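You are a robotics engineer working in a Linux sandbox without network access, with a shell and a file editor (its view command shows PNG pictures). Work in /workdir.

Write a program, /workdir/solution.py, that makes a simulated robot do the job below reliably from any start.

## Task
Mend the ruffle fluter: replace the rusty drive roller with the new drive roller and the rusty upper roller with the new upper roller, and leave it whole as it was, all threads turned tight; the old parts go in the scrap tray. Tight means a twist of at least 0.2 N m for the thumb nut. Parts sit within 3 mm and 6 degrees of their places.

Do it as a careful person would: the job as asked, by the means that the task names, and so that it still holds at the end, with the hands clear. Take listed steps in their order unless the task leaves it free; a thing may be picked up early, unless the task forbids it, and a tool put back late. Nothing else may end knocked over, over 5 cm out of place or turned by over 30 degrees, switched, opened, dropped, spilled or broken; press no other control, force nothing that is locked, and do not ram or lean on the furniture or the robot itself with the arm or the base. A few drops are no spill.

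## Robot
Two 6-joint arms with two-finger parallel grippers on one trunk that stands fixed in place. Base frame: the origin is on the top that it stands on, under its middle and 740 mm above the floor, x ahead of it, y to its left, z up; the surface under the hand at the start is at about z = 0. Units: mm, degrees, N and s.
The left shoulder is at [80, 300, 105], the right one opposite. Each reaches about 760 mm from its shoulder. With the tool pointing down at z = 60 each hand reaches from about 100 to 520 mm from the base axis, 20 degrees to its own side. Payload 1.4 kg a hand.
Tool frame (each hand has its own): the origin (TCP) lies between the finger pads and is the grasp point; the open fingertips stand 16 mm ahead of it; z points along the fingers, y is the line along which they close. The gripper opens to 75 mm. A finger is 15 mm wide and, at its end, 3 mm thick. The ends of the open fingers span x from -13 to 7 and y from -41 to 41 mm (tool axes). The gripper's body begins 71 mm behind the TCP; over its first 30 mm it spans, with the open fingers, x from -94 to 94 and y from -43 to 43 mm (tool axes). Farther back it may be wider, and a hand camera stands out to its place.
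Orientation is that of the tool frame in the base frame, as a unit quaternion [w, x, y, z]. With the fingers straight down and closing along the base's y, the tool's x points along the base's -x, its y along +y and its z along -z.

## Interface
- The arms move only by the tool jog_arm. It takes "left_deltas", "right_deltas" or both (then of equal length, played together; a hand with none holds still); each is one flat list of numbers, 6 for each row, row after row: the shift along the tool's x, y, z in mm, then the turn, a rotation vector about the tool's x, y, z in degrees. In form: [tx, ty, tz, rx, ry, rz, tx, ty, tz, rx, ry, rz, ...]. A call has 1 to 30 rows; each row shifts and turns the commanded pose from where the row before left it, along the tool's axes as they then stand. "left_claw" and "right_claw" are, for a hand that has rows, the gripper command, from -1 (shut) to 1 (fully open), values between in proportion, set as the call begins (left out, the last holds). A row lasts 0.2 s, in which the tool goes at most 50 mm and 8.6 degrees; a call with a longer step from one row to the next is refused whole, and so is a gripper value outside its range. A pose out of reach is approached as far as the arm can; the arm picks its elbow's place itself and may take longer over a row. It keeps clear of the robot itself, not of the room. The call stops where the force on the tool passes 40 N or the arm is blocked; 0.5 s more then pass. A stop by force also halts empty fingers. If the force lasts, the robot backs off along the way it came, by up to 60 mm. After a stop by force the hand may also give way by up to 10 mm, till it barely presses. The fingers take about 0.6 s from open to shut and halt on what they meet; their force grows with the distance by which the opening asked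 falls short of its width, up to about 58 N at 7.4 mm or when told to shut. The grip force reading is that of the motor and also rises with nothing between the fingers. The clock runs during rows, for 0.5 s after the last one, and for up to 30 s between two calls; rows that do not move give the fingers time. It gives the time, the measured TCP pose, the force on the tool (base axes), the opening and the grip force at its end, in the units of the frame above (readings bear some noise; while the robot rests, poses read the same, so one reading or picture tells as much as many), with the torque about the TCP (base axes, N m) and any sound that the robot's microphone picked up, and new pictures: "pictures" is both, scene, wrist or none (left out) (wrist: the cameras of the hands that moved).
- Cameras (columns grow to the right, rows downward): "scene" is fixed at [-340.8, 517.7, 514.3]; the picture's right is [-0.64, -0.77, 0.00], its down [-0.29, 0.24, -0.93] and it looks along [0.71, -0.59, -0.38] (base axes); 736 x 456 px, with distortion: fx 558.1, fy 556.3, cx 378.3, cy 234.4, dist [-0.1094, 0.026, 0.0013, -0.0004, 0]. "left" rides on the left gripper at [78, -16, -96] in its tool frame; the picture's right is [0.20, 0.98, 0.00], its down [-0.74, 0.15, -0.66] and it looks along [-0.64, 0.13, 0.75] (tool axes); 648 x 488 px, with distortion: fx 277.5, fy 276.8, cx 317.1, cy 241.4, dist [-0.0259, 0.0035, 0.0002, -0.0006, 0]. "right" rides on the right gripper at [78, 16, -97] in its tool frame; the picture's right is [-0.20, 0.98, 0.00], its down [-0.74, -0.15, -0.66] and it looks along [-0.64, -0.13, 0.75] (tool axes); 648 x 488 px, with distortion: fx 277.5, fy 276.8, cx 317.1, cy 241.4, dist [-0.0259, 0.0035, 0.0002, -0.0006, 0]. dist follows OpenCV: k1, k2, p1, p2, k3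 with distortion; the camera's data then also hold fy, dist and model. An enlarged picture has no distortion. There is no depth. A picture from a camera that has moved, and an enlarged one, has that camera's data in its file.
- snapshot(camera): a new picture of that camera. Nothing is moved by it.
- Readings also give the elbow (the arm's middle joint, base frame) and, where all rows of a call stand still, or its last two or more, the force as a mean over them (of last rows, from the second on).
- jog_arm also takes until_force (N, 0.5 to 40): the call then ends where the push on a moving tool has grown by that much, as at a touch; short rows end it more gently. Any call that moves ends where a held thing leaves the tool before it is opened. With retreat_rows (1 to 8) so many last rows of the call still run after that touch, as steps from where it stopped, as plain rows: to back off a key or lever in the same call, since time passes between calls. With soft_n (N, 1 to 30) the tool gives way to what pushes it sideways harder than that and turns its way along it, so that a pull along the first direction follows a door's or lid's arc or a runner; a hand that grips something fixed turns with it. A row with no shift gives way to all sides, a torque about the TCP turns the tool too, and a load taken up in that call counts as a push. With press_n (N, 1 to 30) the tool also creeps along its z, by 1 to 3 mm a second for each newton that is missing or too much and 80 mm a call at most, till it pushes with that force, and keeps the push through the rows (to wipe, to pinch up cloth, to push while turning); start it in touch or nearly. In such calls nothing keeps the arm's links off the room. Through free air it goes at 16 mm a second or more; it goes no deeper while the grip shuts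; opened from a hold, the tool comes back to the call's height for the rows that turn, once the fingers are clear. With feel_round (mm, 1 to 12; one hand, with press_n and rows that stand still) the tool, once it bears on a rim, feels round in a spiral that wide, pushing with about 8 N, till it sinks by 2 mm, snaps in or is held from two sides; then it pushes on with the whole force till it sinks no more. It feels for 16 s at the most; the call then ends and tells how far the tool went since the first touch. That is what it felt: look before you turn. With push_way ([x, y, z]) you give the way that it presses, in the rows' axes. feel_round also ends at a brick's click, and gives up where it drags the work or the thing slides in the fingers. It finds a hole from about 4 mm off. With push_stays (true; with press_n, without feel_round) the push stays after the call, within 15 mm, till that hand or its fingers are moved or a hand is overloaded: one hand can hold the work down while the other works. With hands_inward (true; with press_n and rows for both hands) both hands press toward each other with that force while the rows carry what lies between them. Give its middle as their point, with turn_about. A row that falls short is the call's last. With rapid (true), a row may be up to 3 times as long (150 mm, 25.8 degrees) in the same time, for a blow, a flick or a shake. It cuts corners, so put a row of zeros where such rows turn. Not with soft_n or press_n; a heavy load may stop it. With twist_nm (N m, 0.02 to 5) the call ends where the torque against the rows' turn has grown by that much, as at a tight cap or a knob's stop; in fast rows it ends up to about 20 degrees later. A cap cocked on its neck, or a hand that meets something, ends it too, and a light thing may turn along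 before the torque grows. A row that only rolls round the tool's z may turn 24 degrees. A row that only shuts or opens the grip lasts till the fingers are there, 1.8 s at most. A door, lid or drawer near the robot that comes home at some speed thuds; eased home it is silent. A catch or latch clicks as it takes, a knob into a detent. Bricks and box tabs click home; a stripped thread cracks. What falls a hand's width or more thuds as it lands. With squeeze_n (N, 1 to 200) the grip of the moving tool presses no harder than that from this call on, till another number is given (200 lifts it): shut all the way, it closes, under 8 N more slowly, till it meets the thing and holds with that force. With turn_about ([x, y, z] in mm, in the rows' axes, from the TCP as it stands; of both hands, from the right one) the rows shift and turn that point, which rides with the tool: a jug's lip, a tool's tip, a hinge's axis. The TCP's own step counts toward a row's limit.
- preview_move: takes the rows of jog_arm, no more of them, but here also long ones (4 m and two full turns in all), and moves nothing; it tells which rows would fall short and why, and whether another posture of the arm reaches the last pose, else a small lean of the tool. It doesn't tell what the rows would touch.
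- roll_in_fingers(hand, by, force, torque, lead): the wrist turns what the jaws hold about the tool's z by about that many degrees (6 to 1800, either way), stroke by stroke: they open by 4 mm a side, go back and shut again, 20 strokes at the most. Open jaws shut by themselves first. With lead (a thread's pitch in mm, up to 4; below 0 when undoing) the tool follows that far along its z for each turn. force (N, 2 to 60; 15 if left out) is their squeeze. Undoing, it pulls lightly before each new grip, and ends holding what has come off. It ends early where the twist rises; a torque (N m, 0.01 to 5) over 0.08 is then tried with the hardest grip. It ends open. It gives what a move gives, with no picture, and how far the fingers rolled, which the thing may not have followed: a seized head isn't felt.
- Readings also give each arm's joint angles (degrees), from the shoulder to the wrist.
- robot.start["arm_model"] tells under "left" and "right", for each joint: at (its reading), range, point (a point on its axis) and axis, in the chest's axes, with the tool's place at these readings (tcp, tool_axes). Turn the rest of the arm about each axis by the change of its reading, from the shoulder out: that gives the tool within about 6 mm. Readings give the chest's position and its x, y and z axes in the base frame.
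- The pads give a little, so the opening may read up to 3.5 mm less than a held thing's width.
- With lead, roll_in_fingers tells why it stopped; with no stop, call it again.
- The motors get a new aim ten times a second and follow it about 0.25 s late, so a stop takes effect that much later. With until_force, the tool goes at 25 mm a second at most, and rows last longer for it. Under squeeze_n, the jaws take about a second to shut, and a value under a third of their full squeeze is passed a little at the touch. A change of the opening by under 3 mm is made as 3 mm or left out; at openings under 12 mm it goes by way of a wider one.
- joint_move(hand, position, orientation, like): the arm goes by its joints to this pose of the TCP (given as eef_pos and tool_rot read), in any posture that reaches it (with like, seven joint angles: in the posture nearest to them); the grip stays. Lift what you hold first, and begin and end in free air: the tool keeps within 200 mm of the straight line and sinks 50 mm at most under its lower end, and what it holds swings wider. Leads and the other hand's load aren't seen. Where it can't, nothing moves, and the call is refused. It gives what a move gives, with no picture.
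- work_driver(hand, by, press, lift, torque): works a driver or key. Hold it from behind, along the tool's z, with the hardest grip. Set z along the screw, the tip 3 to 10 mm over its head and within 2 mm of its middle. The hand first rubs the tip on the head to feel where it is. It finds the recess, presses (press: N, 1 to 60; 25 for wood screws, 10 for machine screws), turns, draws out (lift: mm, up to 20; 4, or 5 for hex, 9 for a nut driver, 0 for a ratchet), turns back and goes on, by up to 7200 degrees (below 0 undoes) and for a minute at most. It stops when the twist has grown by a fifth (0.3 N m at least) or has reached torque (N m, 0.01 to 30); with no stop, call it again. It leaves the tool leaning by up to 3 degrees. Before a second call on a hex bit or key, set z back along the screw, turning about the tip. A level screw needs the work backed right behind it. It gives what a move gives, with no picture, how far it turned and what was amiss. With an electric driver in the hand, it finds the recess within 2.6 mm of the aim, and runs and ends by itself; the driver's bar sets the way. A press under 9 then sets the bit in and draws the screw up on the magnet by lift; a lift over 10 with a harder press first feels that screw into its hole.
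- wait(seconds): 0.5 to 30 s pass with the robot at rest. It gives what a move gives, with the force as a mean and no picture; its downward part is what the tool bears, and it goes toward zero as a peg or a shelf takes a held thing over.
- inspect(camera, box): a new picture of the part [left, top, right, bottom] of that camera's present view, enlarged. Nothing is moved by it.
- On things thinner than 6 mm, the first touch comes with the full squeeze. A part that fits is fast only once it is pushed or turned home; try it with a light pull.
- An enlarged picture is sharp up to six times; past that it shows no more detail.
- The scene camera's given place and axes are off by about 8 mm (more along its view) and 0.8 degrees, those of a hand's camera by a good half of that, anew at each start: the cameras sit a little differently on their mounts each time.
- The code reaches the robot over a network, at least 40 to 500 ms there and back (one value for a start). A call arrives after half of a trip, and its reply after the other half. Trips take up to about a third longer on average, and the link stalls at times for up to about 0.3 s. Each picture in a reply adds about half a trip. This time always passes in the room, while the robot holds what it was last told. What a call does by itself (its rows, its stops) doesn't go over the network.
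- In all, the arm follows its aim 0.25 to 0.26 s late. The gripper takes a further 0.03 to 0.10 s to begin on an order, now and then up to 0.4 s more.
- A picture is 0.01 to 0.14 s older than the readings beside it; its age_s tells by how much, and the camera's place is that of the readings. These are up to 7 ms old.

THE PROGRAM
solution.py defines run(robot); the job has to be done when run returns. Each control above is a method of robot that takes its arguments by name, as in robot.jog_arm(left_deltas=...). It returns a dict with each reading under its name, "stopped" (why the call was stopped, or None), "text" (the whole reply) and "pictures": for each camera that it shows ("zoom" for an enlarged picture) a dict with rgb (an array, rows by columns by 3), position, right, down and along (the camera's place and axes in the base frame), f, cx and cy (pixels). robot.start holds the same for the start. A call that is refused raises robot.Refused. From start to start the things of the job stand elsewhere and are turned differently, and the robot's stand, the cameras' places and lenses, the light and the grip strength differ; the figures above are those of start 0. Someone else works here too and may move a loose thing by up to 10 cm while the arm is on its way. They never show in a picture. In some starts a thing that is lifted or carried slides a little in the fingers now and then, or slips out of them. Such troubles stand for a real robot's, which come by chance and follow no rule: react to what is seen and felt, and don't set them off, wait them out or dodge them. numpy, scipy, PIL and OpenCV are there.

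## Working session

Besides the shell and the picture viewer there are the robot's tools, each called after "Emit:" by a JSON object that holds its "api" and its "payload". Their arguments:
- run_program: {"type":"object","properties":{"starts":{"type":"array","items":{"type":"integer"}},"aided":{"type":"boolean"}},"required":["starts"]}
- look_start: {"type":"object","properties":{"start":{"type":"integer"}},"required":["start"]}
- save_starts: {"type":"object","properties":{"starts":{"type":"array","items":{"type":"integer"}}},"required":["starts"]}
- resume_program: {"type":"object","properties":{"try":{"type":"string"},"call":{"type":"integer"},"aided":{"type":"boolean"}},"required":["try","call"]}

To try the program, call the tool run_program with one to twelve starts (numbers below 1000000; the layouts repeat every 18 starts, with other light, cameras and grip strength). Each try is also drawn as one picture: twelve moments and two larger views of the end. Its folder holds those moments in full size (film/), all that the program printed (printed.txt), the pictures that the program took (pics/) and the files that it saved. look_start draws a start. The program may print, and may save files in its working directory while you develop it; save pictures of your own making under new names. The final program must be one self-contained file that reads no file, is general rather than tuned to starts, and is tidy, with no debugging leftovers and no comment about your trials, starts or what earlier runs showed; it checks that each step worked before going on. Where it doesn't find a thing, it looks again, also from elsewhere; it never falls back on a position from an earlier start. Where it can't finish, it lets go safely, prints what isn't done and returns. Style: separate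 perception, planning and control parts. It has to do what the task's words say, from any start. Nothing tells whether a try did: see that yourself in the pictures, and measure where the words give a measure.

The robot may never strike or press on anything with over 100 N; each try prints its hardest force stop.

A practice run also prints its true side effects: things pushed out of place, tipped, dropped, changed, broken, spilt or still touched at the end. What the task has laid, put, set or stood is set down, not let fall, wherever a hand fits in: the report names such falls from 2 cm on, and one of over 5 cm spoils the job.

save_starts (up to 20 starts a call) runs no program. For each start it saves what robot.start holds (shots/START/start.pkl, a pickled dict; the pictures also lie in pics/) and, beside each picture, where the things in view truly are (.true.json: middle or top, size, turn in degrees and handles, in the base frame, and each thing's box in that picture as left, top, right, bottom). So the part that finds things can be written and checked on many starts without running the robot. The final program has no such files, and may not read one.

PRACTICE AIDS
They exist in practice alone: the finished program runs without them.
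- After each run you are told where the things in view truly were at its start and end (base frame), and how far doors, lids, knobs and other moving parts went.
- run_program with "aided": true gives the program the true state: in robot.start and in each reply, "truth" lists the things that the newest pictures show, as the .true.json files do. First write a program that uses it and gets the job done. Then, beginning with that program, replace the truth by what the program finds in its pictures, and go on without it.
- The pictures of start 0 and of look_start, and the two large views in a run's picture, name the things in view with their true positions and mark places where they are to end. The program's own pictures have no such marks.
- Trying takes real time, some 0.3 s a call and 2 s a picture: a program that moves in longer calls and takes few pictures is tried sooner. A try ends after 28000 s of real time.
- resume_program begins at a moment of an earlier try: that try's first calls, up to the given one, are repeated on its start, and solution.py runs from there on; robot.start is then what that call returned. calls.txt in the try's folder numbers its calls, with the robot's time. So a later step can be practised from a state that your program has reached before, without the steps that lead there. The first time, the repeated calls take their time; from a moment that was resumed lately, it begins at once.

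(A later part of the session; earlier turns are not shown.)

```bash
cd /workdir && cat src/d_scene.py src/e_kin.py
```

```text
# ================================================================ perception: the things of the job

HALF_TURN = flat(0, 0, 0, 180)


class Thing:
    """Something on the bench and where it is believed to be (None: not seen yet)."""
    material, top, least_area = "black", 0, 0

    def __init__(self, name, solids, home=None):
        self.name, self.solids, self.home = name, solids, home
        self.holder, self.grip, self._pose = None, None, home
        corners = np.vstack([apply(solid.pose, box_corners(-solid.half, solid.half)) for solid in solids])
        self.low, self.high = corners.min(0), corners.max(0)

    @property
    def pose(self):
        return self.holder.tool @ self.grip if self.holder else self._pose

    def put(self, where):
        self.holder, self.grip, self._pose = None, None, where

    def corners(self, margin=0):
        return apply(self.pose, box_corners(self.low - margin, self.high + margin))

    def twins(self, where):
        """The poses that look the same."""
        return [where, where @ HALF_TURN]

    def misfit(self, goal):
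        """How far it is from a pose: mm and degrees."""
        offset = min((inverse(twin) @ self.pose for twin in self.twins(goal)), key=angle_of)
        return np.linalg.norm(offset[:3, 3]), angle_of(offset)

    def guesses(self, patch):
        """Poses in which it may rest, given a patch of its colour."""
        return [flat(patch.x, patch.y, 0, patch.yaw)]


class Tray(Thing):
    material, top, least_area = "blue", 20, 12000

    def __init__(self):
        super().__init__("scrap tray", tray_shape())

    def guesses(self, patch):
        return [flat(patch.x, patch.y, 0, patch.yaw + yaw) for yaw in (0, 90)]


class Cradle(Thing):
    material, top, least_area = "wood", 12, 6000

    def __init__(self):
        super().__init__("cradle", cradle_shape())

    def guesses(self, patch):
        return [flat(patch.x, patch.y, 0, patch.yaw + yaw) for yaw in (0, 90)]


class Yoke(Thing):
    material, top, least_area = "red", 15, 1200
    width, entry = 16, STUD_TOP - POST_TOP

    def __init__(self):
        super().__init__("yoke", yoke_shape(), flat(0, 0, POST_TOP))

    def grasps(self):
        """Tool poses that take it, in its own frame."""
        return [hand_down((0, 0, 18.5), 90, lean) @ pose((0, 0, -6)) for lean in (5, 10, 15, 20, 25)]


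class Nut(Thing):
    material, top, least_area = "brass", 25, 200
    width, entry = 25.5, STUD_TOP - PLATE_TOP

    def __init__(self, side):
        super().__init__(side + " thumb nut", nut_shape(), flat(*STUDS[side], PLATE_TOP))

    def twins(self, where):
        return [where @ flat(0, 0, 0, yaw) for yaw in range(0, 360, 15)]

    def misfit(self, goal):
        return np.linalg.norm(self.pose[:3, 3] - goal[:3, 3]), angle_between(self.pose[:3, 2], goal[:3, 2])

    def grasps(self):
        return [hand_down((0, 0, 29), 0, lean) @ pose((-0.5, 0, -10)) for lean in (3, 6, 9, 12, 15, 20)]


class Roller(Thing):
    top, least_area = 22, 1200
    width = 28

    def __init__(self, rusty, drive):
        self.material, self.drive = "rust" if rusty else "steel", drive
        knob = ("rusty knob" if rusty else "black") if drive else None
        name = ("rusty " if rusty else "new ") + ("drive roller" if drive else "upper roller")
        super().__init__(name, roller_shape(self.material, knob, None if rusty else "wood"),
                         flat(0, 0, 52 if drive else 80))
        self.entry = POST_TOP + self.width / 2 - self.home[2, 3]
        if not rusty:
            self.put(None)

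    def twins(self, where):
        return [where] if self.drive else [where, where @ HALF_TURN]

    def misfit(self, goal):
        tilt = min(angle_between(self.pose[:3, 1], twin[:3, 1]) for twin in self.twins(goal))
        return np.linalg.norm(self.pose[:3, 3] - goal[:3, 3]), tilt

    def lying(self, place):
        """Its pose when it lies on the level surface at that place: the knob props one end up."""
        return place @ (pose((0, 0, 17.5), turn((-3.4, 0, 0))) if self.drive else pose((0, 0, 14)))

    def guesses(self, patch):
        return [self.lying(flat(patch.x, patch.y, 0, patch.yaw + yaw)) for yaw in (0, 180)[:1 + self.drive]]

    def grasps(self):
        return [hand_down((0, 0, 0), yaw, lean) @ pose((0, 0, -6)) for lean in (10, 14, 18, 22) for yaw in (90, -90)]


class Scene:
    def __init__(self):
        self.frame = Thing("frame", frame_shape(), np.eye(4))
        self.tray, self.cradle, self.yoke = Tray(), Cradle(), Yoke()
        self.nuts = [Nut(side) for side in STUDS]
        self.rusty_drive, self.rusty_upper = Roller(True, True), Roller(True, False)
        self.new_drive, self.new_upper = Roller(False, True), Roller(False, False)
        self.things = [self.frame, self.tray, self.cradle, self.yoke, *self.nuts,
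                       self.rusty_drive, self.rusty_upper, self.new_drive, self.new_upper]

    def seen(self):
        return [thing for thing in self.things if thing.pose is not None]

    def fluter(self):
        """The frame and the parts that sit in it."""
        return [thing for thing in self.seen() if thing.home is not None and not thing.holder
                and np.less(thing.misfit(thing.home), (8, 5)).all()]

    def solids(self, things):
        return [solid for thing in things for solid in placed(thing.solids, thing.pose)]

    def solids_besides(self, things):
        return self.solids([thing for thing in self.seen() if thing not in things])


def looseness(where, shift, yaw, rise=0.3, tilt=0.2):
    """Covariance, in the frame of a bench pose, of a thing that can slide and turn on its support."""
    lever = adjoint(pose(rotation=where[:3, :3].T))
    return lever @ spread(shift, shift, rise, tilt, tilt, yaw) @ lever.T

# ================================================================ planning: the arms' kinematics

JOINTS = [0, 1, 3, 4, 5, 6]


def reading_pose(reply, hand):
    w, x, y, z = reply[hand + "_tool_rot"]
    return pose(reply[hand + "_eef_pos"], Rotation.from_quat([x, y, z, w]).as_matrix())


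class Chain:
    """An arm as its readings describe it, in the robot's base frame."""

    def __init__(self, start, hand):
        model, chest = start["arm_model"][hand], np.array(start["chest position"])
        self.rest = np.array(model["at"])[JOINTS]
        self.low, self.high = np.array(model["range"])[JOINTS].T
        self.points = np.array(model["point"])[JOINTS] + chest
        self.axes = unit(np.array(model["axis"])[JOINTS])
        self.tool = pose(model["tcp"] + chest, Rotation.from_matrix(np.array(model["tool_axes"]).T).as_matrix())

    def forward(self, angles):
        """The tool's pose, and its twist (in its own axes) for a degree of each joint."""
        link, twists = np.eye(4), []
        for point, axis, angle in zip(self.points, self.axes, angles - self.rest):
            twists.append(adjoint(link @ pose(point)) @ np.r_[0, 0, 0, axis])
            link = link @ pose(point) @ pose(rotation=turn(axis * angle)) @ pose(-point)
        tool = link @ self.tool
        return tool, adjoint(inverse(tool)) @ np.array(twists).T

    def solve(self, target, angles):
        """The joint angles for a tool pose, starting from the given ones; limits are not applied."""
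        for _ in range(40):
            tool, jacobian = self.forward(angles)
            step = np.linalg.lstsq(jacobian, twist_of(inverse(tool) @ target), rcond=None)[0]
            angles = angles + step / max(1, np.abs(step).max() / 20)
            if np.abs(step).max() < 0.003:
                break
        return (angles + 180) % 360 - 180

    def margin(self, angles):
        return min((angles - self.low).min(), (self.high - angles).min())


class Belief:
    """Where a tool truly is on the bench, given its readings: a Kalman filter fed by pictures.

    The state holds an offset and a play for each joint, a shift of the arm's foot with its turn about z,
    and a shift of the tool.
    """

    def __init__(self, chain, bench):
        self.chain, self.base = chain, inverse(bench)
        self.state = np.zeros(19)
        self.covariance = spread(*[1.8] * 6, *[0.15] * 6, 20, 20, 8, 5, 2, 2, 2)
        self.slack = np.zeros(6)

    def _parts(self, state):
        offsets = state[:6] + state[6:12] * self.slack
        return flat(*state[12:16]) @ self.base, offsets, pose(state[16:])

    @property
    def robot_frame(self):
        return self._parts(self.state)[0]

    def tool(self, angles, state=None):
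        foot, offsets, tip = self._parts(self.state if state is None else state)
        return foot @ self.chain.forward(angles + offsets)[0] @ tip

    def angles(self, target, near):
        foot, offsets, tip = self._parts(self.state)
        return self.chain.solve(inverse(foot) @ target @ inverse(tip), near + offsets) - offsets

    def sensitivity(self, angles):
        back = inverse(self.tool(angles))
        return np.array([twist_of(back @ self.tool(angles, self.state + 0.01 * step)) / 0.01
                         for step in np.eye(len(self.state))]).T

    def moved(self, change):
        self.slack = np.clip(self.slack + change / 0.3, -1, 1)
        travel = np.abs(change)
        self.loosen(np.sqrt(0.07 ** 2 * np.minimum(travel, 1) + 0.025 ** 2 * travel))

    def loosen(self, degrees):
        self.covariance[:6, :6] += spread(*degrees * np.ones(6))

    def learn(self, lever, expected, innovation, remaining):
        """Takes in a fit that moved a pose by innovation and cut its covariance from expected to remaining."""
        gain = self.covariance @ lever.T @ np.linalg.inv(expected)
        self.state = self.state + gain @ innovation
        self.covariance = self.covariance - gain @ (expected - remaining) @ gain.T
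```

```bash
cd /workdir && cat src/f_plan.py src/g_arm.py
```

```text
# ================================================================ planning: grips, strokes and free places

Plan = namedtuple("Plan", "arm grasp goal")
MAST_RADIUS, ARM_FOOT_RADIUS = 60, 70


def handiest(arm, poses, grasp, lift):
    """Of poses of a thing, the one where the arm holds it with the least turned wrist; None if out of reach."""
    def wrist_turn(where):
        tool = where @ grasp
        return abs((yaw_of(tool) - arm.bearing(tool[:3, 3]) + 180) % 360 - 180)

    for where in sorted(poses, key=wrist_turn)[:3]:
        if arm.reaches(where @ grasp) and arm.reaches(raised(where, lift) @ grasp):
            return where
    return None


def nearest_first(arms, *places):
    return sorted(arms, key=lambda arm: max(np.linalg.norm(place[:2, 3] - arm.foot[:2]) for place in places))


def plan_transfer(arms, thing, goal):
    """Which arm takes a thing to a goal, and how: the nearer arm and the least lean come first."""
    def lift(where):
        return thing.entry + 6 if np.linalg.norm(where[:3, 3] - thing.home[:3, 3]) < 10 else 15

    for arm in nearest_first(arms, thing.pose, goal):
        for grasp in thing.grasps():
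            start, end = (handiest(arm, thing.twins(where), grasp, lift(where)) for where in (thing.pose, goal))
            if start is not None and end is not None:
                return Plan(arm, inverse(thing.pose) @ start @ grasp, end @ inverse(start) @ thing.pose)
    raise Trouble(f"no hand can take the {thing.name} where it has to go")


def turned_about(axis, tool, degrees, rise=0.0):
    """A tool pose turned about the upright line through a point."""
    return flat(axis[0], axis[1], rise, degrees) @ flat(-axis[0], -axis[1]) @ tool


def stroke_limits(arm, axis, tool):
    """How far, clockwise and anticlockwise, the tool can swing about a stud."""
    limits = []
    for way in (-1, 1):
        degrees = 30
        while degrees < 90 and arm.reaches(turned_about(axis, tool, way * (degrees + 10))):
            degrees += 10
        limits.append(way * degrees)
    return limits


def lookout(arm, point, aside=0.0, height=190):
    """A tool pose from which the camera has a bench point in the part of its view that the fingers leave free."""
    yaw = arm.bearing(point) + aside
    tool = arm.leaned(hand_down((point[0], point[1], height), yaw, 8))
    for _ in range(2):
        camera = tool @ inverse(arm.mount)
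        ray = tool[:3, :3] @ turn((0, -19, 0))[:, 2]
        target = camera[:3, 3] + ray * (point[2] - camera[2, 3]) / ray[2]
        tool = arm.leaned(hand_down(tool[:3, 3] + (point - target) * (1, 1, 0), yaw, 8))
    return tool


def clearance(points, scene, arms, ignored):
    """The least gap, seen from above, between each point and the things or the robot."""
    robot = arms[0].belief.robot_frame
    gaps = [np.linalg.norm(points - robot[:2, 3], axis=1) - MAST_RADIUS]
    gaps += [np.linalg.norm(points - arm.foot[:2], axis=1) - ARM_FOOT_RADIUS for arm in arms]
    for thing in scene.seen():
        if thing is not ignored:
            outline_ = cv2.convexHull(thing.corners()[:, :2].astype(np.float32))
            gaps.append([-cv2.pointPolygonTest(outline_, (float(x), float(y)), True) for x, y in points])
    return np.min(gaps, axis=0)


def parking_place(thing, scene, arms):
    """A free place on the robot's side of the fluter, level with the thing's place in it."""
    wish = np.array([-120, 1.8 * thing.home[1, 3]])
    rim = np.array([(x, y) for x in (thing.low[0], thing.high[0]) for y in np.linspace(thing.low[1], thing.high[1], 5)])
    places = wish + [(x, y) for x in range(-70, 41, 10) for y in range(-100, 101, 10)]
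    gaps = clearance((places[:, None] + rim).reshape(-1, 2), scene, arms, thing).reshape(len(places), -1).min(1)
    return flat(*places[np.argmax(np.minimum(gaps, 35) - 0.2 * np.linalg.norm(places - wish, axis=1))])


def tray_place(roller, tray):
    """The rollers lie side by side in the tray, slanted so that the wrist has turn to spare."""
    along = tray.pose @ (HALF_TURN if abs(yaw_of(tray.pose)) > 90 else np.eye(4))
    return roller.lying(along @ flat(0, 0, 4, -15) @ (flat(-32, 10) if roller.drive else flat(32, 0)))


# ================================================================ control: one arm and its camera

class Trouble(Exception):
    """A step did not work."""


FRICTION_LAG = np.array([0.33, 0.66, 0.48, 0.58, 0.42, 0.44])
FULL_OPENING = 75.0
CRUISE_HEIGHT = 180


def rows_between(start, end, rapid):
    """The fewest rows for jog_arm that lead from one pose to another."""
    twist = twist_of(inverse(start) @ end)
    count = int(max(np.linalg.norm(twist[:3]) / 49, np.linalg.norm(twist[3:]) / (25 if rapid else 8.5))) + 1
    poses = [from_twist(twist * step / count) for step in range(count + 1)]
    return [twist_of(inverse(a) @ b) for a, b in zip(poses, poses[1:])]


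def line_between(start, end, stride):
    twist = twist_of(inverse(start) @ end)
    count = int(max(np.linalg.norm(twist[:3]) / stride, np.linalg.norm(twist[3:]) / 6)) + 1
    return [start @ from_twist(twist * step / count) for step in range(1, count + 1)]


class Arm:
    def __init__(self, robot, hand):
        self.robot, self.hand = robot, hand
        self.side = 1 if hand == "left" else -1
        self.chain = Chain(robot.start, hand)
        self.belief = Belief(self.chain, np.eye(4))
        self.angles = self.chain.rest.copy()
        self.note(robot.start)
        self.command = self.angles.copy()
        self.given_mount = inverse(camera_pose(robot.start["pictures"][hand])) @ reading_pose(robot.start, hand)
        self.mount = self.given_mount

    # ---- readings

    def note(self, reply):
        self.opening = reply[self.hand + "_opening"]
        self.torque = np.array(reply[self.hand + "_ft_torque"])
        self._read(reading_pose(reply, self.hand))
        return reply

    def _read(self, tool):
        angles = self.chain.solve(tool, self.angles)
        self.belief.moved(angles - self.angles)
        self.angles = angles

    @property
    def tool(self):
        return self.belief.tool(self.angles)

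    @property
    def camera(self):
        return self.tool @ inverse(self.mount)

    # ---- reach

    @property
    def foot(self):
        return apply(self.belief.robot_frame, self.chain.points[0])

    def bearing(self, point):
        """The azimuth of a point as seen from the arm's foot."""
        return np.degrees(np.arctan2(point[1] - self.foot[1], point[0] - self.foot[0]))

    def angles_for(self, target):
        return self.belief.angles(target, self.chain.rest)

    def reaches(self, target, margin=2.5):
        angles = self.angles_for(target)
        miss = np.abs(twist_of(inverse(self.belief.tool(angles)) @ target)).max()
        return self.chain.margin(angles) >= margin and miss < 0.1

    def leaned(self, target):
        """The target, leaning outward no more than the wrist needs to reach it."""
        bearing = np.radians(self.bearing(target[:3, 3]))
        for lean in range(0, 60, 2):
            rotation = turn(lean * np.array([np.sin(bearing), -np.cos(bearing), 0]))
            candidate = pose(target[:3, 3], rotation @ target[:3, :3])
            if self.reaches(candidate, 1.5):
                return candidate
        raise Trouble("a place is out of reach")

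    # ---- pictures

    def look(self, points=None):
        """A picture from the wrist, enlarged to the given bench points where there are any."""
        if points is None:
            picture = self.robot.snapshot(camera=self.hand)["pictures"][self.hand]
        else:
            picture = self.robot.inspect(camera=self.hand, box=self._box_round(points))["pictures"]["zoom"]
        self._read(camera_pose(picture) @ self.given_mount)
        view = View(picture)
        view.hide_gripper(self.mount, self.opening)
        return view

    def _box_round(self, points):
        wide = View(self.robot.start["pictures"][self.hand])
        pixels = np.clip(wide.project(apply(inverse(self.camera), points)), 0, wide.size)
        size = wide.size * np.clip((np.ptp(pixels, axis=0) / wide.size).max() * 1.1, 1 / 6, 1)
        corner = np.clip((pixels.min(0) + pixels.max(0) - size) / 2, 0, wide.size - size)
        return [int(value) for value in (*corner, *(corner + size))]

    def calibrate(self):
        """Finds how the camera sits on its mount from the outline of the fingers."""
        tips = [on_finger(FINGER_OUTLINE, side, self.opening + 30) for side in (-1, 1)]
        view = self.look(apply(self.tool, np.vstack(tips + [[(20, 0, 30)]])))
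        view.free[:] = 1
        lever = adjoint(inverse(self.given_mount))
        found = match(view, lambda tool: finger_edges(view, tool, self.opening), self.given_mount,
                      lever @ spread(3.5, 3.5, 5, 0.3, 0.3, 0.3) @ lever.T)
        if found.score > 0.7:
            self.mount = found.pose
        return found.score > 0.7

    def _lever(self, where):
        return -adjoint(inverse(where) @ self.tool) @ self.belief.sensitivity(self.angles)

    def fit(self, view, solids, where, looseness, others):
        """Fits solids near a bench pose, allowing for their looseness and for the doubt about the arm."""
        lever, to_camera = self._lever(where), inverse(self.camera)
        expected = lever @ self.belief.covariance @ lever.T + looseness
        found = match(view, edges_of(view, solids, placed(others, to_camera)), to_camera @ where, expected)
        return Sighting(found, where, lever, expected)

    def accept(self, sighting):
        """Corrects the belief by a fit, and returns the bench pose of what was fitted."""
        innovation = twist_of(inverse(sighting.where) @ self.camera @ sighting.match.pose)
        self.belief.learn(sighting.lever, sighting.expected, innovation, sighting.match.covariance)
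        return self.camera @ sighting.match.pose

    # ---- motion

    def jog(self, rows, **options):
        options[self.hand + "_deltas"] = [float(value) for row in rows for value in row]
        return self.note(self.robot.jog_arm(**options))

    def follow(self, path, **options):
        """Commands the joints through a path. Returns why it was stopped, if it was."""
        path = [np.clip(angles, self.chain.low + 0.6, self.chain.high - 0.6) for angles in path]
        tools = [self.chain.forward(angles)[0] for angles in [self.command, *path]]
        rows = [row for a, b in zip(tools, tools[1:]) for row in rows_between(a, b, options.get("rapid"))]
        for first in range(0, len(rows), 30):
            stopped = self.jog(rows[first:first + 30], **options)["stopped"]
            if stopped:
                self.command = self.angles.copy()
                return stopped
        self.command = path[-1]
        return None

    def _drag(self, path, touching=False, **options):
        """Takes the joints through a path, with the command running ahead of them by their friction.

        In free air, whatever else then lies between command and joints is put down to load or drift.
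        """
        commands, lead = [], self.command - self.angles
        for before, after in zip([self.angles, *path], path):
            lead = np.clip(lead + 3 * (after - before), -FRICTION_LAG, FRICTION_LAG)
            commands.append(after + lead)
        stopped = self.follow(commands, **options)
        if not touching and not stopped:
            self.command = self.angles + lead + np.clip(0.6 * (self.command - self.angles - lead), -0.3, 0.3)
        return stopped

    def _joint_path(self, poses, start):
        path = [start]
        for target in poses:
            path.append(self.belief.angles(target, path[-1]))
        return path[1:]

    def sweep(self, poses, **options):
        """Takes the tool through bench poses, one for each row."""
        return self._drag(self._joint_path(poses, self.angles), **options)

    def move(self, target, stride=12.0, **options):
        """Takes the tool along a line to a bench pose, so many mm in a row."""
        return self.sweep(line_between(self.tool, target, stride), **options)

    def travel(self, target):
        """Takes the tool to a bench pose: up, across above everything on the bench, and down."""
        here = self.tool
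        shift = twist_of(inverse(here) @ target)
        if np.linalg.norm(target[:2, 3] - here[:2, 3]) < 15 and np.linalg.norm(shift[3:]) < 20:
            return self.move(target, 20)
        up, over = (self.leaned(raised(end, max(0, CRUISE_HEIGHT - end[2, 3]))) for end in (here, target))
        path = self._joint_path(line_between(here, up, 25), self.angles)
        change = self.angles_for(over) - path[-1]
        count = int(np.abs(change / (4, 5, 6, 7, 7, 7.5)).max()) + 1
        path += [path[-1] + change * step / count for step in range(1, count + 1)]
        return self._drag(path + self._joint_path(line_between(over, target, 22), path[-1]))

    def nudge(self, motion):
        """Moves the command by a small motion in the bench frame, whatever holds the tool back."""
        return self.follow([self.belief.angles(motion @ self.belief.tool(self.command), self.command)])

    def relax(self):
        """Stops pressing on whatever the tool touches."""
        return self.follow([self.angles])

    def settle(self, target, within, tries=4):
        """Works the tool through the joints' friction onto a target in free air."""
        for _ in range(tries):
            shift = (target[:3, 3] - self.tool[:3, 3]) * (1, 1, 0.5)
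            if max(np.linalg.norm(shift), angle_of(inverse(self.tool) @ target) / 0.8) < within:
                return
            change = self.angles_for(target) - self.angles
            if np.abs(change).max() > 1.2:
                self.move(target)
            else:
                self.follow([self.command + 0.9 * change])
                self.command = self.angles + np.clip(self.command - self.angles, -1.8 * FRICTION_LAG, 1.8 * FRICTION_LAG)

    def grip(self, opening):
        claw = float(np.clip(2 * opening / FULL_OPENING - 1, -1, 1))
        self.jog([np.zeros(6)], **{self.hand + "_claw": claw})
```

```bash
cd /workdir && cat src/h_job.py src/z_run.py
```

```text
# ================================================================ control: the job

PITCH, THREAD_LENGTH = 1.0, 6.0
GOOD_FIT = 0.55
ATTEMPTS = 5
TIGHT_READING = 0.5


class Job:
    def __init__(self, robot):
        self.arms = [Arm(robot, "left"), Arm(robot, "right")]
        self.scene = Scene()
        self.busy = None

    def steps(self):
        scene = self.scene
        return [("find the fluter, the tray and the new rollers", self.survey),
                *[(f"take off the {part.name}", partial(self.take_off, part)) for part in (*scene.nuts, scene.yoke)],
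                *[(f"scrap the {part.name}", partial(self.scrap, part))
                  for part in (scene.rusty_upper, scene.rusty_drive)],
                *[(f"fit the {part.name}", partial(self.fit, part))
                  for part in (scene.new_drive, scene.new_upper, scene.yoke, *scene.nuts)],
                ("move the hands clear", partial(self.use, None))]

    # ---- sharing the bench

    def withdraw(self, arm):
        arm.travel(arm.leaned(arm.belief.robot_frame @ hand_down((270, 400 * arm.side, CRUISE_HEIGHT))))

    def use(self, arm):
        """One arm works at a time; the other waits at its side."""
        if self.busy not in (None, arm):
            self.withdraw(self.busy)
        self.busy = arm

    # ---- looking

    def anchor(self, arm, view=None):
        """Corrects the arm's belief by the sight of the bolted-down fluter."""
        parts = self.scene.fluter()
        sighting = arm.fit(view or arm.look(), self.scene.solids(parts), np.eye(4), spread(*[0.05] * 6),
                           self.scene.solids_besides(parts))
        if sighting.match.score < GOOD_FIT:
            return False
        arm.accept(sighting)
        return True

    def spot(self, arm, thing, shift=3.0, yaw=2.0, rise=0.3, tilt=0.2, view=None):
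        """Looks at a thing where it is believed to rest. Tells whether it is there."""
        sighting = arm.fit(view or arm.look(thing.corners(4 + shift)), thing.solids, thing.pose,
                           looseness(thing.pose, shift, yaw, rise, tilt), self.scene.solids_besides([thing]))
        if sighting.match.score < GOOD_FIT:
            return False
        thing.put(arm.accept(sighting))
        return True

    def gauge(self, arm, thing, view=None):
        """Measures how a held thing lies between the fingers."""
        view = view or arm.look(thing.corners(5))
        lever = adjoint(inverse(thing.grip) @ pose((0, 0, 8)))
        others = placed(self.scene.solids_besides([thing]), inverse(arm.camera))
        found = match(view, edges_of(view, thing.solids, others), arm.mount @ thing.grip,
                      lever @ spread(2.5, 0.6, 2.5, 0.6, 3, 0.6) @ lever.T)
        if found.score >= GOOD_FIT:
            thing.grip = inverse(arm.mount) @ found.pose
        return found.score >= GOOD_FIT

    def sight(self, arm, thing):
        """Tries the patches of its colour in the present view for a thing."""
        view, others = arm.look(), self.scene.solids_besides([thing])
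        size = np.linalg.norm(thing.high - thing.low)
        sightings = [arm.fit(view, thing.solids, guess, looseness(guess, 0.05 * size + 3, 5), others)
                     for patch in patches(view, arm.camera, thing.material, thing.top, thing.least_area)[:3]
                     for guess in thing.guesses(patch)]
        best = max(sightings, key=lambda sighting: sighting.match.score, default=None)
        if best is None or best.match.score < 0.65:
            return False
        thing.put(arm.accept(best))
        return True

    def search(self, thing, near):
        """Looks for a thing from one place after another, round a bench point."""
        for offset, aside in [((0, 0), 0), ((-70, 0), 30), ((70, 0), -30), ((0, 110), 0), ((0, -110), 0)]:
            point = np.array([near[0] + offset[0], near[1] + offset[1], 20])
            arm = nearest_first(self.arms, pose(point))[0]
            self.use(arm)
            arm.travel(lookout(arm, point, aside))
            if self.sight(arm, thing):
                return arm
        raise Trouble(f"the {thing.name} is not to be seen")

    def find_fluter(self, arm):
        """Ties an arm's belief to the bench."""
        for x, y, toward in ((290, 20, -45), (250, 100, -20), (250, -60, -70), (330, 60, -70)):
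            arm.belief = Belief(arm.chain, np.eye(4))
            arm.travel(arm.leaned(hand_down((x, y * arm.side, 200), 0, 15, toward * arm.side)))
            view = arm.look()
            for patch in patches(view, arm.camera, "red", POST_TOP + 16, 800)[:3]:
                arm.belief = Belief(arm.chain, flat(patch.x, patch.y, 0, patch.yaw))
                if self.anchor(arm, view):
                    return
        arm.belief = Belief(arm.chain, np.eye(4))
        raise Trouble("the fluter is not to be seen")

    def find_new_rollers(self, near):
        scene = self.scene
        arm = self.search(scene.cradle, near)
        view, rollers = arm.look(scene.cradle.corners(10)), (scene.new_drive, scene.new_upper)
        sightings = []
        for cradle in scene.cradle.twins(scene.cradle.pose):
            for twin in (np.eye(4), HALF_TURN):
                places = [cradle @ flat(x, 0, 35) @ twin for x in (-40, 40)]
                solids = [solid for roller, place in zip(rollers, places) for solid in placed(roller.solids, place)]
                sighting = arm.fit(view, solids, np.eye(4), spread(*[0.05] * 6), scene.solids([scene.cradle]))
                sightings.append((sighting.match.score, places))
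        for roller, place in zip(rollers, max(sightings, key=lambda pair: pair[0])[1]):
            roller.put(place)

    def survey(self):
        for arm in self.arms:
            if not arm.calibrate():
                self.withdraw(arm)
                arm.calibrate()
            self.withdraw(arm)
        for arm in self.arms:
            self.use(arm)
            self.find_fluter(arm)
            for yaw in (-10, -80):
                arm.travel(arm.leaned(hand_down((0, 30 * arm.side, 185), yaw * arm.side)))
                self.anchor(arm)
            if arm.side > 0:
                self.find_new_rollers((0, 280))
        self.search(self.scene.tray, (0, -280))

    # ---- handling

    def check_held(self, arm, thing):
        if abs(arm.opening - thing.width) > 4:
            thing.put(thing.pose)
            raise Trouble(f"the {thing.name} is not in the hand")

    def close_on(self, arm, thing):
        arm.grip(0)
        thing.holder, thing.grip = arm, inverse(arm.tool) @ thing.pose
        self.check_held(arm, thing)

    def reach_for(self, thing, goal):
        """Brings the open fingers round a thing. Returns the plan for taking it to the goal."""
        plan = plan_transfer(self.arms, thing, goal)
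        arm, mounted = plan.arm, thing in self.scene.fluter()
        self.use(arm)
        arm.grip(thing.width + 20)
        for height in (max(45, 25 + thing.entry * mounted), 0):
            target = raised(thing.pose @ plan.grasp, height)
            arm.travel(arm.leaned(target)) if height else arm.move(target)
            if mounted:
                self.anchor(arm)
            if not self.spot(arm, thing, *((0.7, 0.3) if mounted else (5, 3) if height else (2, 1))):
                raise Trouble(f"the {thing.name} is not where it was")
        arm.settle(thing.pose @ plan.grasp, 1.5)
        return plan

    def lift(self, arm, thing, height):
        arm.move(raised(arm.tool, height), 8)
        self.check_held(arm, thing)

    def carry(self, arm, thing, where):
        arm.travel(where @ inverse(thing.grip))
        self.check_held(arm, thing)

    def let_go(self, arm, thing, height=45):
        arm.relax()
        thing.put(thing.pose)
        arm.grip(thing.width + 18)
        arm.move(arm.leaned(raised(arm.tool, height)), 15)

    def set_down(self, arm, thing, goal):
        """Lowers a held thing till its support stops it, and lets go."""
        self.carry(arm, thing, raised(goal, 18))
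        self.gauge(arm, thing)
        for depth in (7, 13, 19):
            arm.move(raised(goal, -depth) @ inverse(thing.grip), 5, touching=True)
            if thing.pose[2, 3] > goal[2, 3] - depth + 4:
                break
        self.check_held(arm, thing)
        self.let_go(arm, thing)
        thing.put(goal)
        if not self.spot(arm, thing, 5, 3):
            raise Trouble(f"the {thing.name} is not where it was set down")

    def seat(self, arm, thing, goal, tolerance):
        """Brings a held part over its place in the fluter and eases it in."""
        above = raised(goal, thing.entry + 5 - (goal[2, 3] - thing.home[2, 3]))
        self.carry(arm, thing, raised(above, 8))
        for _ in range(ATTEMPTS):
            self.anchor(arm)
            self.gauge(arm, thing)
            arm.move(above @ inverse(thing.grip))
            arm.settle(above @ inverse(thing.grip), 0.8)
            for radius in (0, 2.0, 3.5):
                top = thing.pose[2, 3] - goal[2, 3]
                if radius:
                    angles = np.linspace(0, 3 * np.pi, 13)
                    path = [flat(radius * np.cos(a), radius * np.sin(a), top - 7) @ goal for a in angles]
                    arm.sweep([where @ inverse(thing.grip) for where in path], touching=True)
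                    top = thing.pose[2, 3] - goal[2, 3]
                while top > tolerance:
                    depth = max(top - 11, -5)
                    arm.move(raised(goal, depth) @ inverse(thing.grip), 3.5, touching=True)
                    top, before = thing.pose[2, 3] - goal[2, 3], top
                    if top > before - 2 or top > depth + 6:
                        break
                self.check_held(arm, thing)
                if top <= tolerance:
                    return
            arm.move(raised(above, 3) @ inverse(thing.grip), 8)
        raise Trouble(f"the {thing.name} does not go into its place")

    # ---- thumb nuts

    def swing(self, arm, nut, tool, start, end, rise, **options):
        """Swings the tool about the nut's stud from one angle to another."""
        count = int(abs(end - start) / 15) + 1
        poses = [turned_about(nut.home[:2, 3], tool, angle, rise) for angle in np.linspace(start, end, count + 1)[1:]]
        return arm.sweep(poses, rapid=True, **options)

    def regrip(self, arm, nut, tool, start, end, look):
        """Lets go of a nut on its stud and swings back for another stroke; tool is the grasp at its seat."""
        arm.grip(nut.width + 19)
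        self.swing(arm, nut, tool, start, end, nut.pose[2, 3] - PLATE_TOP)
        if look:
            self.anchor(arm)
            if not self.spot(arm, nut, 0.2, 0.1, 0.15):
                raise Trouble(f"the {nut.name} is not on its stud")
        arm.settle(turned_about(nut.home[:2, 3], tool, end, nut.pose[2, 3] - PLATE_TOP), 3, 2)
        arm.grip(0)
        if abs(arm.opening - nut.width) > 3:
            raise Trouble(f"the fingers missed the {nut.name}")

    def pulls_off(self, arm):
        """Tries a gripped nut with a pull, and tells whether it came along."""
        before = arm.tool
        arm.move(raised(before, 15), 8, touching=True)
        if arm.tool[2, 3] - before[2, 3] > 6:
            return True
        arm.relax()
        return False

    def unscrew(self, arm, nut, grasp):
        """Turns a nut till a pull lifts it off its stud. Ends holding it."""
        tool = pose(nut.home[:3, 3], nut.pose[:3, :3]) @ grasp
        low, high = stroke_limits(arm, nut.home[:2, 3], tool)
        arm.grip(0)
        start = 0
        for stroke in range(40):
            height = min(THREAD_LENGTH, nut.pose[2, 3] - PLATE_TOP + PITCH * (high - start) / 360)
            if self.swing(arm, nut, tool, start, high, height + 2, touching=True):
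                raise Trouble(f"the {nut.name} slipped from the fingers")
            if height > THREAD_LENGTH - 1.2 * PITCH and self.pulls_off(arm):
                nut.holder, nut.grip = arm, inverse(grasp)
                return self.check_held(arm, nut)
            nut.put(pose(nut.home[:3, 3] + (0, 0, height), nut.pose[:3, :3]))
            start = low
            self.regrip(arm, nut, tool, high, low, stroke % 4 == 0)
        raise Trouble(f"the {nut.name} does not come off")

    def tighten(self, arm, nut):
        """Turns a gripped nut on by small steps. Tells whether the twist shows that it is tight."""
        for _ in range(14):
            arm.nudge(turned_about(nut.home[:2, 3], np.eye(4), -1.5))
            if arm.torque[2] >= TIGHT_READING:
                return True
        return False

    def screw_down(self, arm, nut):
        """Runs a held nut, which rests on the start of its thread, down and tightens it."""
        tool = nut.home @ flat(0, 0, 0, yaw_of(nut.pose)) @ inverse(nut.grip)
        nut.put(nut.home @ flat(0, 0, THREAD_LENGTH, yaw_of(nut.pose)))
        low, high = stroke_limits(arm, nut.home[:2, 3], tool)
        start = 0
        for stroke in range(40):
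            height = nut.pose[2, 3] - PLATE_TOP
            stopped = self.swing(arm, nut, tool, start, low, height - 4, touching=True, twist_nm=0.25)
            if stopped and self.tighten(arm, nut):
                nut.put(nut.home)
                return self.let_go(arm, nut)
            end = (yaw_of(arm.tool) - yaw_of(tool) + 180) % 360 - 180
            nut.put(raised(nut.pose, -min(height, PITCH * (start - end) / 360)))
            start = high
            self.regrip(arm, nut, tool, end, high, stroke % 4 == 0)
        raise Trouble(f"the {nut.name} does not get tight")

    # ---- steps

    def take_out(self, thing, goal):
        plan = self.reach_for(thing, goal)
        if isinstance(thing, Nut):
            self.unscrew(plan.arm, thing, plan.grasp)
        else:
            self.close_on(plan.arm, thing)
        self.lift(plan.arm, thing, thing.home[2, 3] + thing.entry + 8 - thing.pose[2, 3])
        self.set_down(plan.arm, thing, plan.goal)

    def take_off(self, part):
        self.take_out(part, parking_place(part, self.scene, self.arms))

    def scrap(self, roller):
        self.take_out(roller, tray_place(roller, self.scene.tray))

    def fit(self, part):
        plan = self.reach_for(part, part.home)
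        arm = plan.arm
        self.close_on(arm, part)
        self.lift(arm, part, 20)
        self.gauge(arm, part)
        if isinstance(part, Nut):
            self.seat(arm, part, raised(plan.goal, THREAD_LENGTH), 2.5)
            self.screw_down(arm, part)
        else:
            self.seat(arm, part, plan.goal, 2.0)
            self.let_go(arm, part, 25 + part.entry)
            part.put(plan.goal)
        self.anchor(arm)
        if not self.spot(arm, part, 1, 0.5, 1.0, 0.7) or np.greater(part.misfit(part.home), (2.5, 2.5)).any():
            raise Trouble(f"the {part.name} does not sit in its place")


def run(robot):
    job = Job(robot)
    steps = job.steps()
    for index, (_, step) in enumerate(steps):
        try:
            step()
        except (Trouble, robot.Refused) as trouble:
            print(f"Stopped: {trouble}. Not done: " + "; ".join(name for name, _ in steps[index:]) + ".")
            return
    print("The fluter is mended and the rusty rollers are in the scrap tray.")
```

```bash
cd /workdir && cat dev/debug.py dev/job.py dev/lib.py dev/lg.sh dev/tr.py dev/t11.py dev/x3.py; ls runs; nproc; free -g; du -sh runs shots; df -h /workdir | tail -1
```

```text
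# ---- development hooks
import pickle as _pk, os as _os, time as _time
_LOG=open('log.txt','w')
np.set_printoptions(suppress=True,linewidth=200,precision=2)
class Spy:
    def __init__(s,robot): s._r=robot;s.start=robot.start;s.Refused=robot.Refused;s.n=0;s.last=robot.start
    def __getattr__(s,name):
        f=getattr(s._r,name)
        def call(**kw):
            o=f(**kw);s.n+=1;_rec(s.n,name,kw,o)
            if 'truth' in o: s.truth=o['truth']
            if name not in('snapshot','inspect'):
                s.last=o;h='left' if 'left_deltas' in kw or kw.get('hand')=='left' else 'right'
                extra=[l for l in o['text'].split('\n') if not l.startswith(('left_','right_','chest','time_s')) and 'joints allow' not in l]
                k={a:(b if 'deltas' not in a else (len(b)//6,np.reshape(b,(-1,6)).sum(0).round(1).tolist())) for a,b in kw.items()}
                log(f"  #{s.n} t{o.get('time_s')} {name} {k} -> p{o.get(h+'_eef_pos')} F{o.get(h+'_contact_force')} M{o.get(h+'_ft_torque')} op{o.get(h+'_opening')} g{o.get(h+'_gripper_force')} {o['stopped'] or ''} {' | '.join(extra)}")
            else: s.pic=next(iter(o['pictures'].values()))
            return o
        return call
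def _rec(n,name,kw,o):
    _os.makedirs('rec',exist_ok=True);o=dict(o)
    if o.get('pictures'): o['pictures']={k:{**p,'rgb':cv2.imencode('.jpg',np.asarray(p['rgb']),[1,97,cv2.IMWRITE_JPEG_SAMPLING_FACTOR,cv2.IMWRITE_JPEG_SAMPLING_FACTOR_444])[1]} for k,p in o['pictures'].items()}
    _pk.dump((name,kw,o),open(f'rec/{n:04d}.pkl','wb'))
def _enc(o,seen):
    if isinstance(o,Spy): return ('@robot',)
    if isinstance(o,tuple) and hasattr(o,'_fields'): return ('@nt',type(o).__name__,[_enc(x,seen) for x in o])
    if isinstance(o,(list,tuple)): return ('@seq',type(o).__name__,[_enc(x,seen) for x in o])
    if isinstance(o,dict): return ('@dict',[(k,_enc(v,seen)) for k,v in o.items()])
    if type(o).__module__==Spy.__module__ and hasattr(o,'__dict__'):
        if id(o) in seen: return ('@ref',id(o))
        seen.add(id(o));return ('@obj',id(o),type(o).__name__,[(k,_enc(v,seen)) for k,v in o.__dict__.items()])
    return ('@raw',o)
def _dec(e,robot,seen):
    k=e[0]
    if k=='@robot': return robot
    if k=='@nt': return globals()[e[1]](*[_dec(x,robot,seen) for x in e[2]])
    if k=='@seq': return {'list':list,'tuple':tuple}[e[1]](_dec(x,robot,seen) for x in e[2])
    if k=='@dict': return {a:_dec(v,robot,seen) for a,v in e[1]}
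    if k=='@ref': return seen[e[1]]
    if k=='@obj':
        o=seen[e[1]]=object.__new__(globals()[e[2]])
        for a,v in e[3]: o.__dict__[a]=_dec(v,robot,seen)
        return o
    return e[1]
def save(robot,name,state):
    _os.makedirs('ck',exist_ok=True);log(f'CHECKPOINT {name} call {robot.n}')
    _pk.dump((robot.n,robot.start,_N[0],_enc(state,set())),open(f'ck/{name}.pkl','wb'))
def load(robot,run,name):
    robot.n,robot.start,_N[0],e=_pk.load(open(f'/workdir/runs/{run}/ck/{name}.pkl','rb'));return _dec(e,robot,{})
def log(*a): print(*a,file=_LOG,flush=True)
_match=match;_edges_of=edges_of;_N=[0]
def edges_of(view,solids,others=()):
    f=_edges_of(view,solids,others);f.args=([tuple(s) for s in solids],[tuple(s) for s in others]);return f
def match(view,edges_at,prior,cov):
    t=_time.time();m=_match(view,edges_at,prior,cov);_N[0]+=1;_os.makedirs('fits',exist_ok=True)
    log(f'  fit{_N[0]} score {m.score:.2f} n{m.count} f{view.focal:.0f} d{twist_of(inverse(prior)@m.pose).round(1)} sd{np.sqrt(np.diag(m.covariance)).round(1)} {_time.time()-t:.1f}s')
    im=((view.rgb/255.)**.7*255).astype(np.uint8)
    for p in edges_at(m.pose).pixels: cv2.circle(im,tuple((p*8).astype(int)),8,(0,255,255),-1,cv2.LINE_AA,3)
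    cv2.imwrite(f'fits/{_N[0]:03d}.jpg',im[...,::-1])
    if hasattr(edges_at,'args'):
        _pk.dump(dict(png=cv2.imencode('.png',view.rgb)[1],free=cv2.imencode('.png',view.free)[1],f=view.focal,c=view.centre,args=edges_at.args,prior=prior,cov=cov,found=tuple(m)),open(f'fits/{_N[0]:03d}.pkl','wb'))
    return m

# ---- development runner
_DEPTH=[0]
def _short(a):
    if isinstance(a,(Arm,)): return a.hand
    if isinstance(a,Thing): return a.name
    if isinstance(a,np.ndarray): return str(twist_of(a).round(1).tolist()) if a.shape==(4,4) else str(a.round(1).tolist())
    if isinstance(a,float): return f'{a:.1f}'
    if isinstance(a,(View,)): return 'view'
    if isinstance(a,tuple): return '('+','.join(_short(x) for x in a)+')'
    return str(a)
_ORG=[None]
def _truth(job,th):
    r=job.arms[0].robot;T=getattr(r,'truth',None)
    if not T or th.pose is None: return ''
    if _ORG[0] is None: _ORG[0]=_origin(job)
    key={'yoke':'fluter yoke','cradle':'roller cradle'}.get(th.name,'thumb nut' if 'nut' in th.name else th.name)
    c=apply(th.pose,(th.low+th.high)/2)+_ORG[0]
    c=[(np.linalg.norm(c-t['centre']),(c-t['centre']).round(1).tolist(),t['tilt']) for t in T if t['name']==key and 'centre' in t]
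    return f' err{min(c)[1]} tilt{min(c)[2]}' if c else ' (no truth)'
def _origin(job):
    o=inverse(job.arms[0].belief.robot_frame)[:3,3];return np.array([260 if o[0]<285 else 310,50*round(o[1]/50),0])
def _wrap(name):
    f=getattr(Job,name)
    def g(self,*a,**k):
        quiet=name in('anchor','spot','gauge','check_held','swing','use','sight')
        if not quiet: log('>'*(_DEPTH[0]+1),name,*map(_short,a))
        _DEPTH[0]+=1
        try: o=f(self,*a,**k)
        except Trouble as e:
            log('!!',name,e);raise
        finally: _DEPTH[0]-=1
        th=[x for x in a if isinstance(x,Thing)]
        if name in('spot','gauge','sight','seat') and th: log('  =',name,th[0].name,_short(o),_short(th[0].pose),_truth(self,th[0]),('grip '+_short(th[0].grip)) if th[0].holder else '')
        return o
    setattr(Job,name,g)
for _n,_f in list(Job.__dict__.items()):
    if callable(_f) and not _n.startswith('_') and _n!='steps': _wrap(_n)
_steps=Job.steps
def run_dev(robot,resume=None,until=99):
    robot=Spy(robot);first=0;job=None
    if resume: job,first=load(robot,*resume)
    init=Job.__init__
    def steps(self):
        def mk(i,step):
            def go():
                if i<first or i>until: return
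                save(robot,str(i),(self,i));step()
            return go
        return [(n,mk(i,s)) for i,(n,s) in enumerate(_steps(self))]
    Job.steps=steps
    if job is not None:
        def init(self,r): self.__dict__=job.__dict__
        Job.__init__=init
    _run(robot)
_run=run
def run(robot): run_dev(robot,RESUME,UNTIL)
import glob,pickle,sys
sys.path.insert(0,'/workdir/dev')
for _f in sorted(glob.glob('/workdir/src/[a-y]_*.py')): exec(compile(open(_f).read(),_f,'exec'))
np.set_printoptions(suppress=True,linewidth=200,precision=2)
from mont import mont
def overlay(view,edges,k=1,col=(0,255,255),im=None,gamma=1):
    if im is None: im=cv2.resize(((view.rgb/255.)**gamma*255).astype(np.uint8),None,fx=k,fy=k,interpolation=cv2.INTER_CUBIC)
    for p in edges.pixels: cv2.circle(im,tuple(((p+.5)*k*8-4).astype(int)),8,col,-1,cv2.LINE_AA,3)
    return im
def reading(r,h):
    w,x,y,z=r[h+'_tool_rot'];return pose(r[h+'_eef_pos'],Rotation.from_quat([x,y,z,w]).as_matrix())
def calib(pic,r,h):
    v=View(pic);nom=inverse(camera_pose(pic))@reading(r,h);op=r[h+'_opening']
    A=adjoint(inverse(nom));m=match(v,lambda T:finger_edges(v,T,op),nom,A@spread(4,4,4,.3,.3,.3)@A.T)
    return v,nom,m
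def recs(run):
    return {int(f[-8:-4]):pickle.load(open(f,'rb')) for f in sorted(glob.glob(f'/workdir/runs/{run}/rec/*.pkl'))}
def pic_of(o):
    p=dict(next(iter(o['pictures'].values())));p['rgb']=cv2.imdecode(p['rgb'],1);return p
def view_of(rgb,f,c,free=None):
    v=object.__new__(View);v.rgb=rgb;v.focal=f;v.centre=c;v.size=np.array(rgb.shape[1::-1]);v.free=np.ones(rgb.shape[:2],np.uint8) if free is None else free;v._blurred={};return v
def wire(v,solids,im=None,col=(255,255,0),k=1):
    if im is None: im=cv2.resize(v.rgb,None,fx=k,fy=k,interpolation=cv2.INTER_CUBIC)
    P=np.vstack([outline(s,1.5)[:,0] for s in solids]);P=P[v.shows(P)];d,_=cast(solids,P);P=P[d>1-.6/P[:,2]]
    for p in v.project(P): cv2.circle(im,tuple(((p+.5)*k*8-4).astype(int)),6,col,-1,cv2.LINE_AA,3)
    return im
#!/bin/bash
sed -e "s/'\(left\|right\)_deltas'://; s/jog_arm //; s/\(_claw': -\?[01]\.[0-9]\?[0-9]\?\)[0-9]*/\1/; s/np.float64//g; s/array//g; s/(1, \[0.0, 0.0, 0.0, 0.0, 0.0, 0.0\])//" "$@" | cut -c1-${W:-220}
import pickle,sys,glob
run,name,a,b=sys.argv[1],sys.argv[2],int(sys.argv[3]),int(sys.argv[4])
for n in range(a,b+1):
    try: f,kw,o=pickle.load(open(f'/workdir/runs/{run}/rec/{n:04d}.pkl','rb'))
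    except FileNotFoundError: continue
    if f!='jog_arm': continue
    h='left' if 'left_deltas' in kw else 'right'
    print(n,len(kw[h+'_deltas'])//6,kw.get(h+'_claw',''),o[h+'_eef_pos'],o[h+'_joint angles'][-1],o[h+'_opening'],[{k:v for k,v in t.items() if k not in('name','size','box','boxes','handles')} for t in o.get('truth',[]) if name in t['name']][:int(sys.argv[5]) if len(sys.argv)>5 else 1])
from lib import *
import time
class R: start=pickle.load(open('/workdir/shots/0/start.pkl','rb'))
for s in range(18):
    import json
    T={}
    for f in glob.glob(f'/workdir/shots/{s}/**/*.true.json',recursive=True):
        for t in (lambda d:d if isinstance(d,list) else d['things'])(json.load(open(f))):
            if 'centre' in t:T[t['name']]=t
    if 'fluter yoke' not in T or 'roller cradle' not in T: print(s,'?');continue
    o=np.array(T['fluter yoke']['centre'])*(1,1,0);J=Job(R);S=J.scene
    for A in J.arms: A.belief=Belief(A.chain,flat(*o))
    c=T['roller cradle'];S.cradle.put(flat(*(c['centre']-o)[:2],0,c['yaw']+90));S.tray.put(flat(0,-290))
    S.new_drive.put(S.cradle.pose@flat(-40,0,35));S.new_upper.put(S.cradle.pose@flat(40,0,35))
    out=[];t=time.time()
    def do(th,g):
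        try: p=plan_transfer(J.arms,th,g)
        except Trouble: out.append('FAIL');th.put(g);return
        th.put(p.goal);out.append(f"{p.arm.hand[0]}{angle_between(p.grasp[:3,2],-np.eye(3)[2]):.0f}"+(str(g[:2,3].astype(int).tolist()) if g[2,3]==0 else ''))
    for th in(*S.nuts,S.yoke): do(th,parking_place(th,S,J.arms))
    for th in(S.rusty_upper,S.rusty_drive): do(th,tray_place(th,S.tray))
    for th in(S.new_drive,S.new_upper,S.yoke,*S.nuts): do(th,th.home)
    lk=[lookout(A,np.array([0,280*A.side,20.])) for A in J.arms]
    print(s,o[:2],*out,round(time.time()-t,1),[(l[:3,3]+o).round().tolist() for l in lk])
def run(robot):
    R=Spy(robot);arm=Arm.__new__(Arm)
    job,_=load(R,'018_start4','11');arm=job.arms[1];nut=job.scene.nuts[1]
    arm.note(robot.start);arm.command=arm.angles.copy()
    job.anchor(arm);job.spot(arm,nut,.2,.1,.5);log('tool',twist_of(arm.tool),'nut in tool',twist_of(inverse(arm.tool)@nut.pose))
    def step(d):
        arm.nudge(turned_about(nut.home[:2,3],np.eye(4),d));m1=arm.torque[2]
        arm.note(R.wait(seconds=0.5))
        lag=turn_of(arm.chain.forward(arm.command)[0]@inverse(arm.chain.forward(arm.angles)[0]))[2]
        t=min([t for t in R.truth if t['name']=='thumb nut'],key=lambda t:t['centre'][1])
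        log(f'STEP {d} nut {t["yaw"]} tool {yaw_of(arm.tool):.1f} z {arm.tool[2,3]:.1f} lag {lag:.2f} Mz {m1} {arm.torque[2]} op {arm.opening}')
    arm.grip(44);arm.move(raised(arm.tool,4));arm.grip(0)
    for d in [4]*2+[-2]*8+[-4]*24:
        step(d)
        if arm.torque[2]>.45: break
    job.anchor(arm)
002_start1
003_start3
004_start11
005_start11
006_start11
007_start11
008_start1
008_start5
009_start6
010_start6
011_start6
012_start6
013_start6
014_start16
014_start4
015_start0
015_start6
016_start0
016_start6
017_start0
018_start0
018_start4
018_start5
018_start6
019_start4
019_start5
020_start4
2
               total        used        free      shared  buff/cache   available
Mem:               3           0           3           0           0           3
Swap:              0           0           0
1.1G	runs
75M	shots
/dev/vda        252G  2.5G   79G   4% /
```

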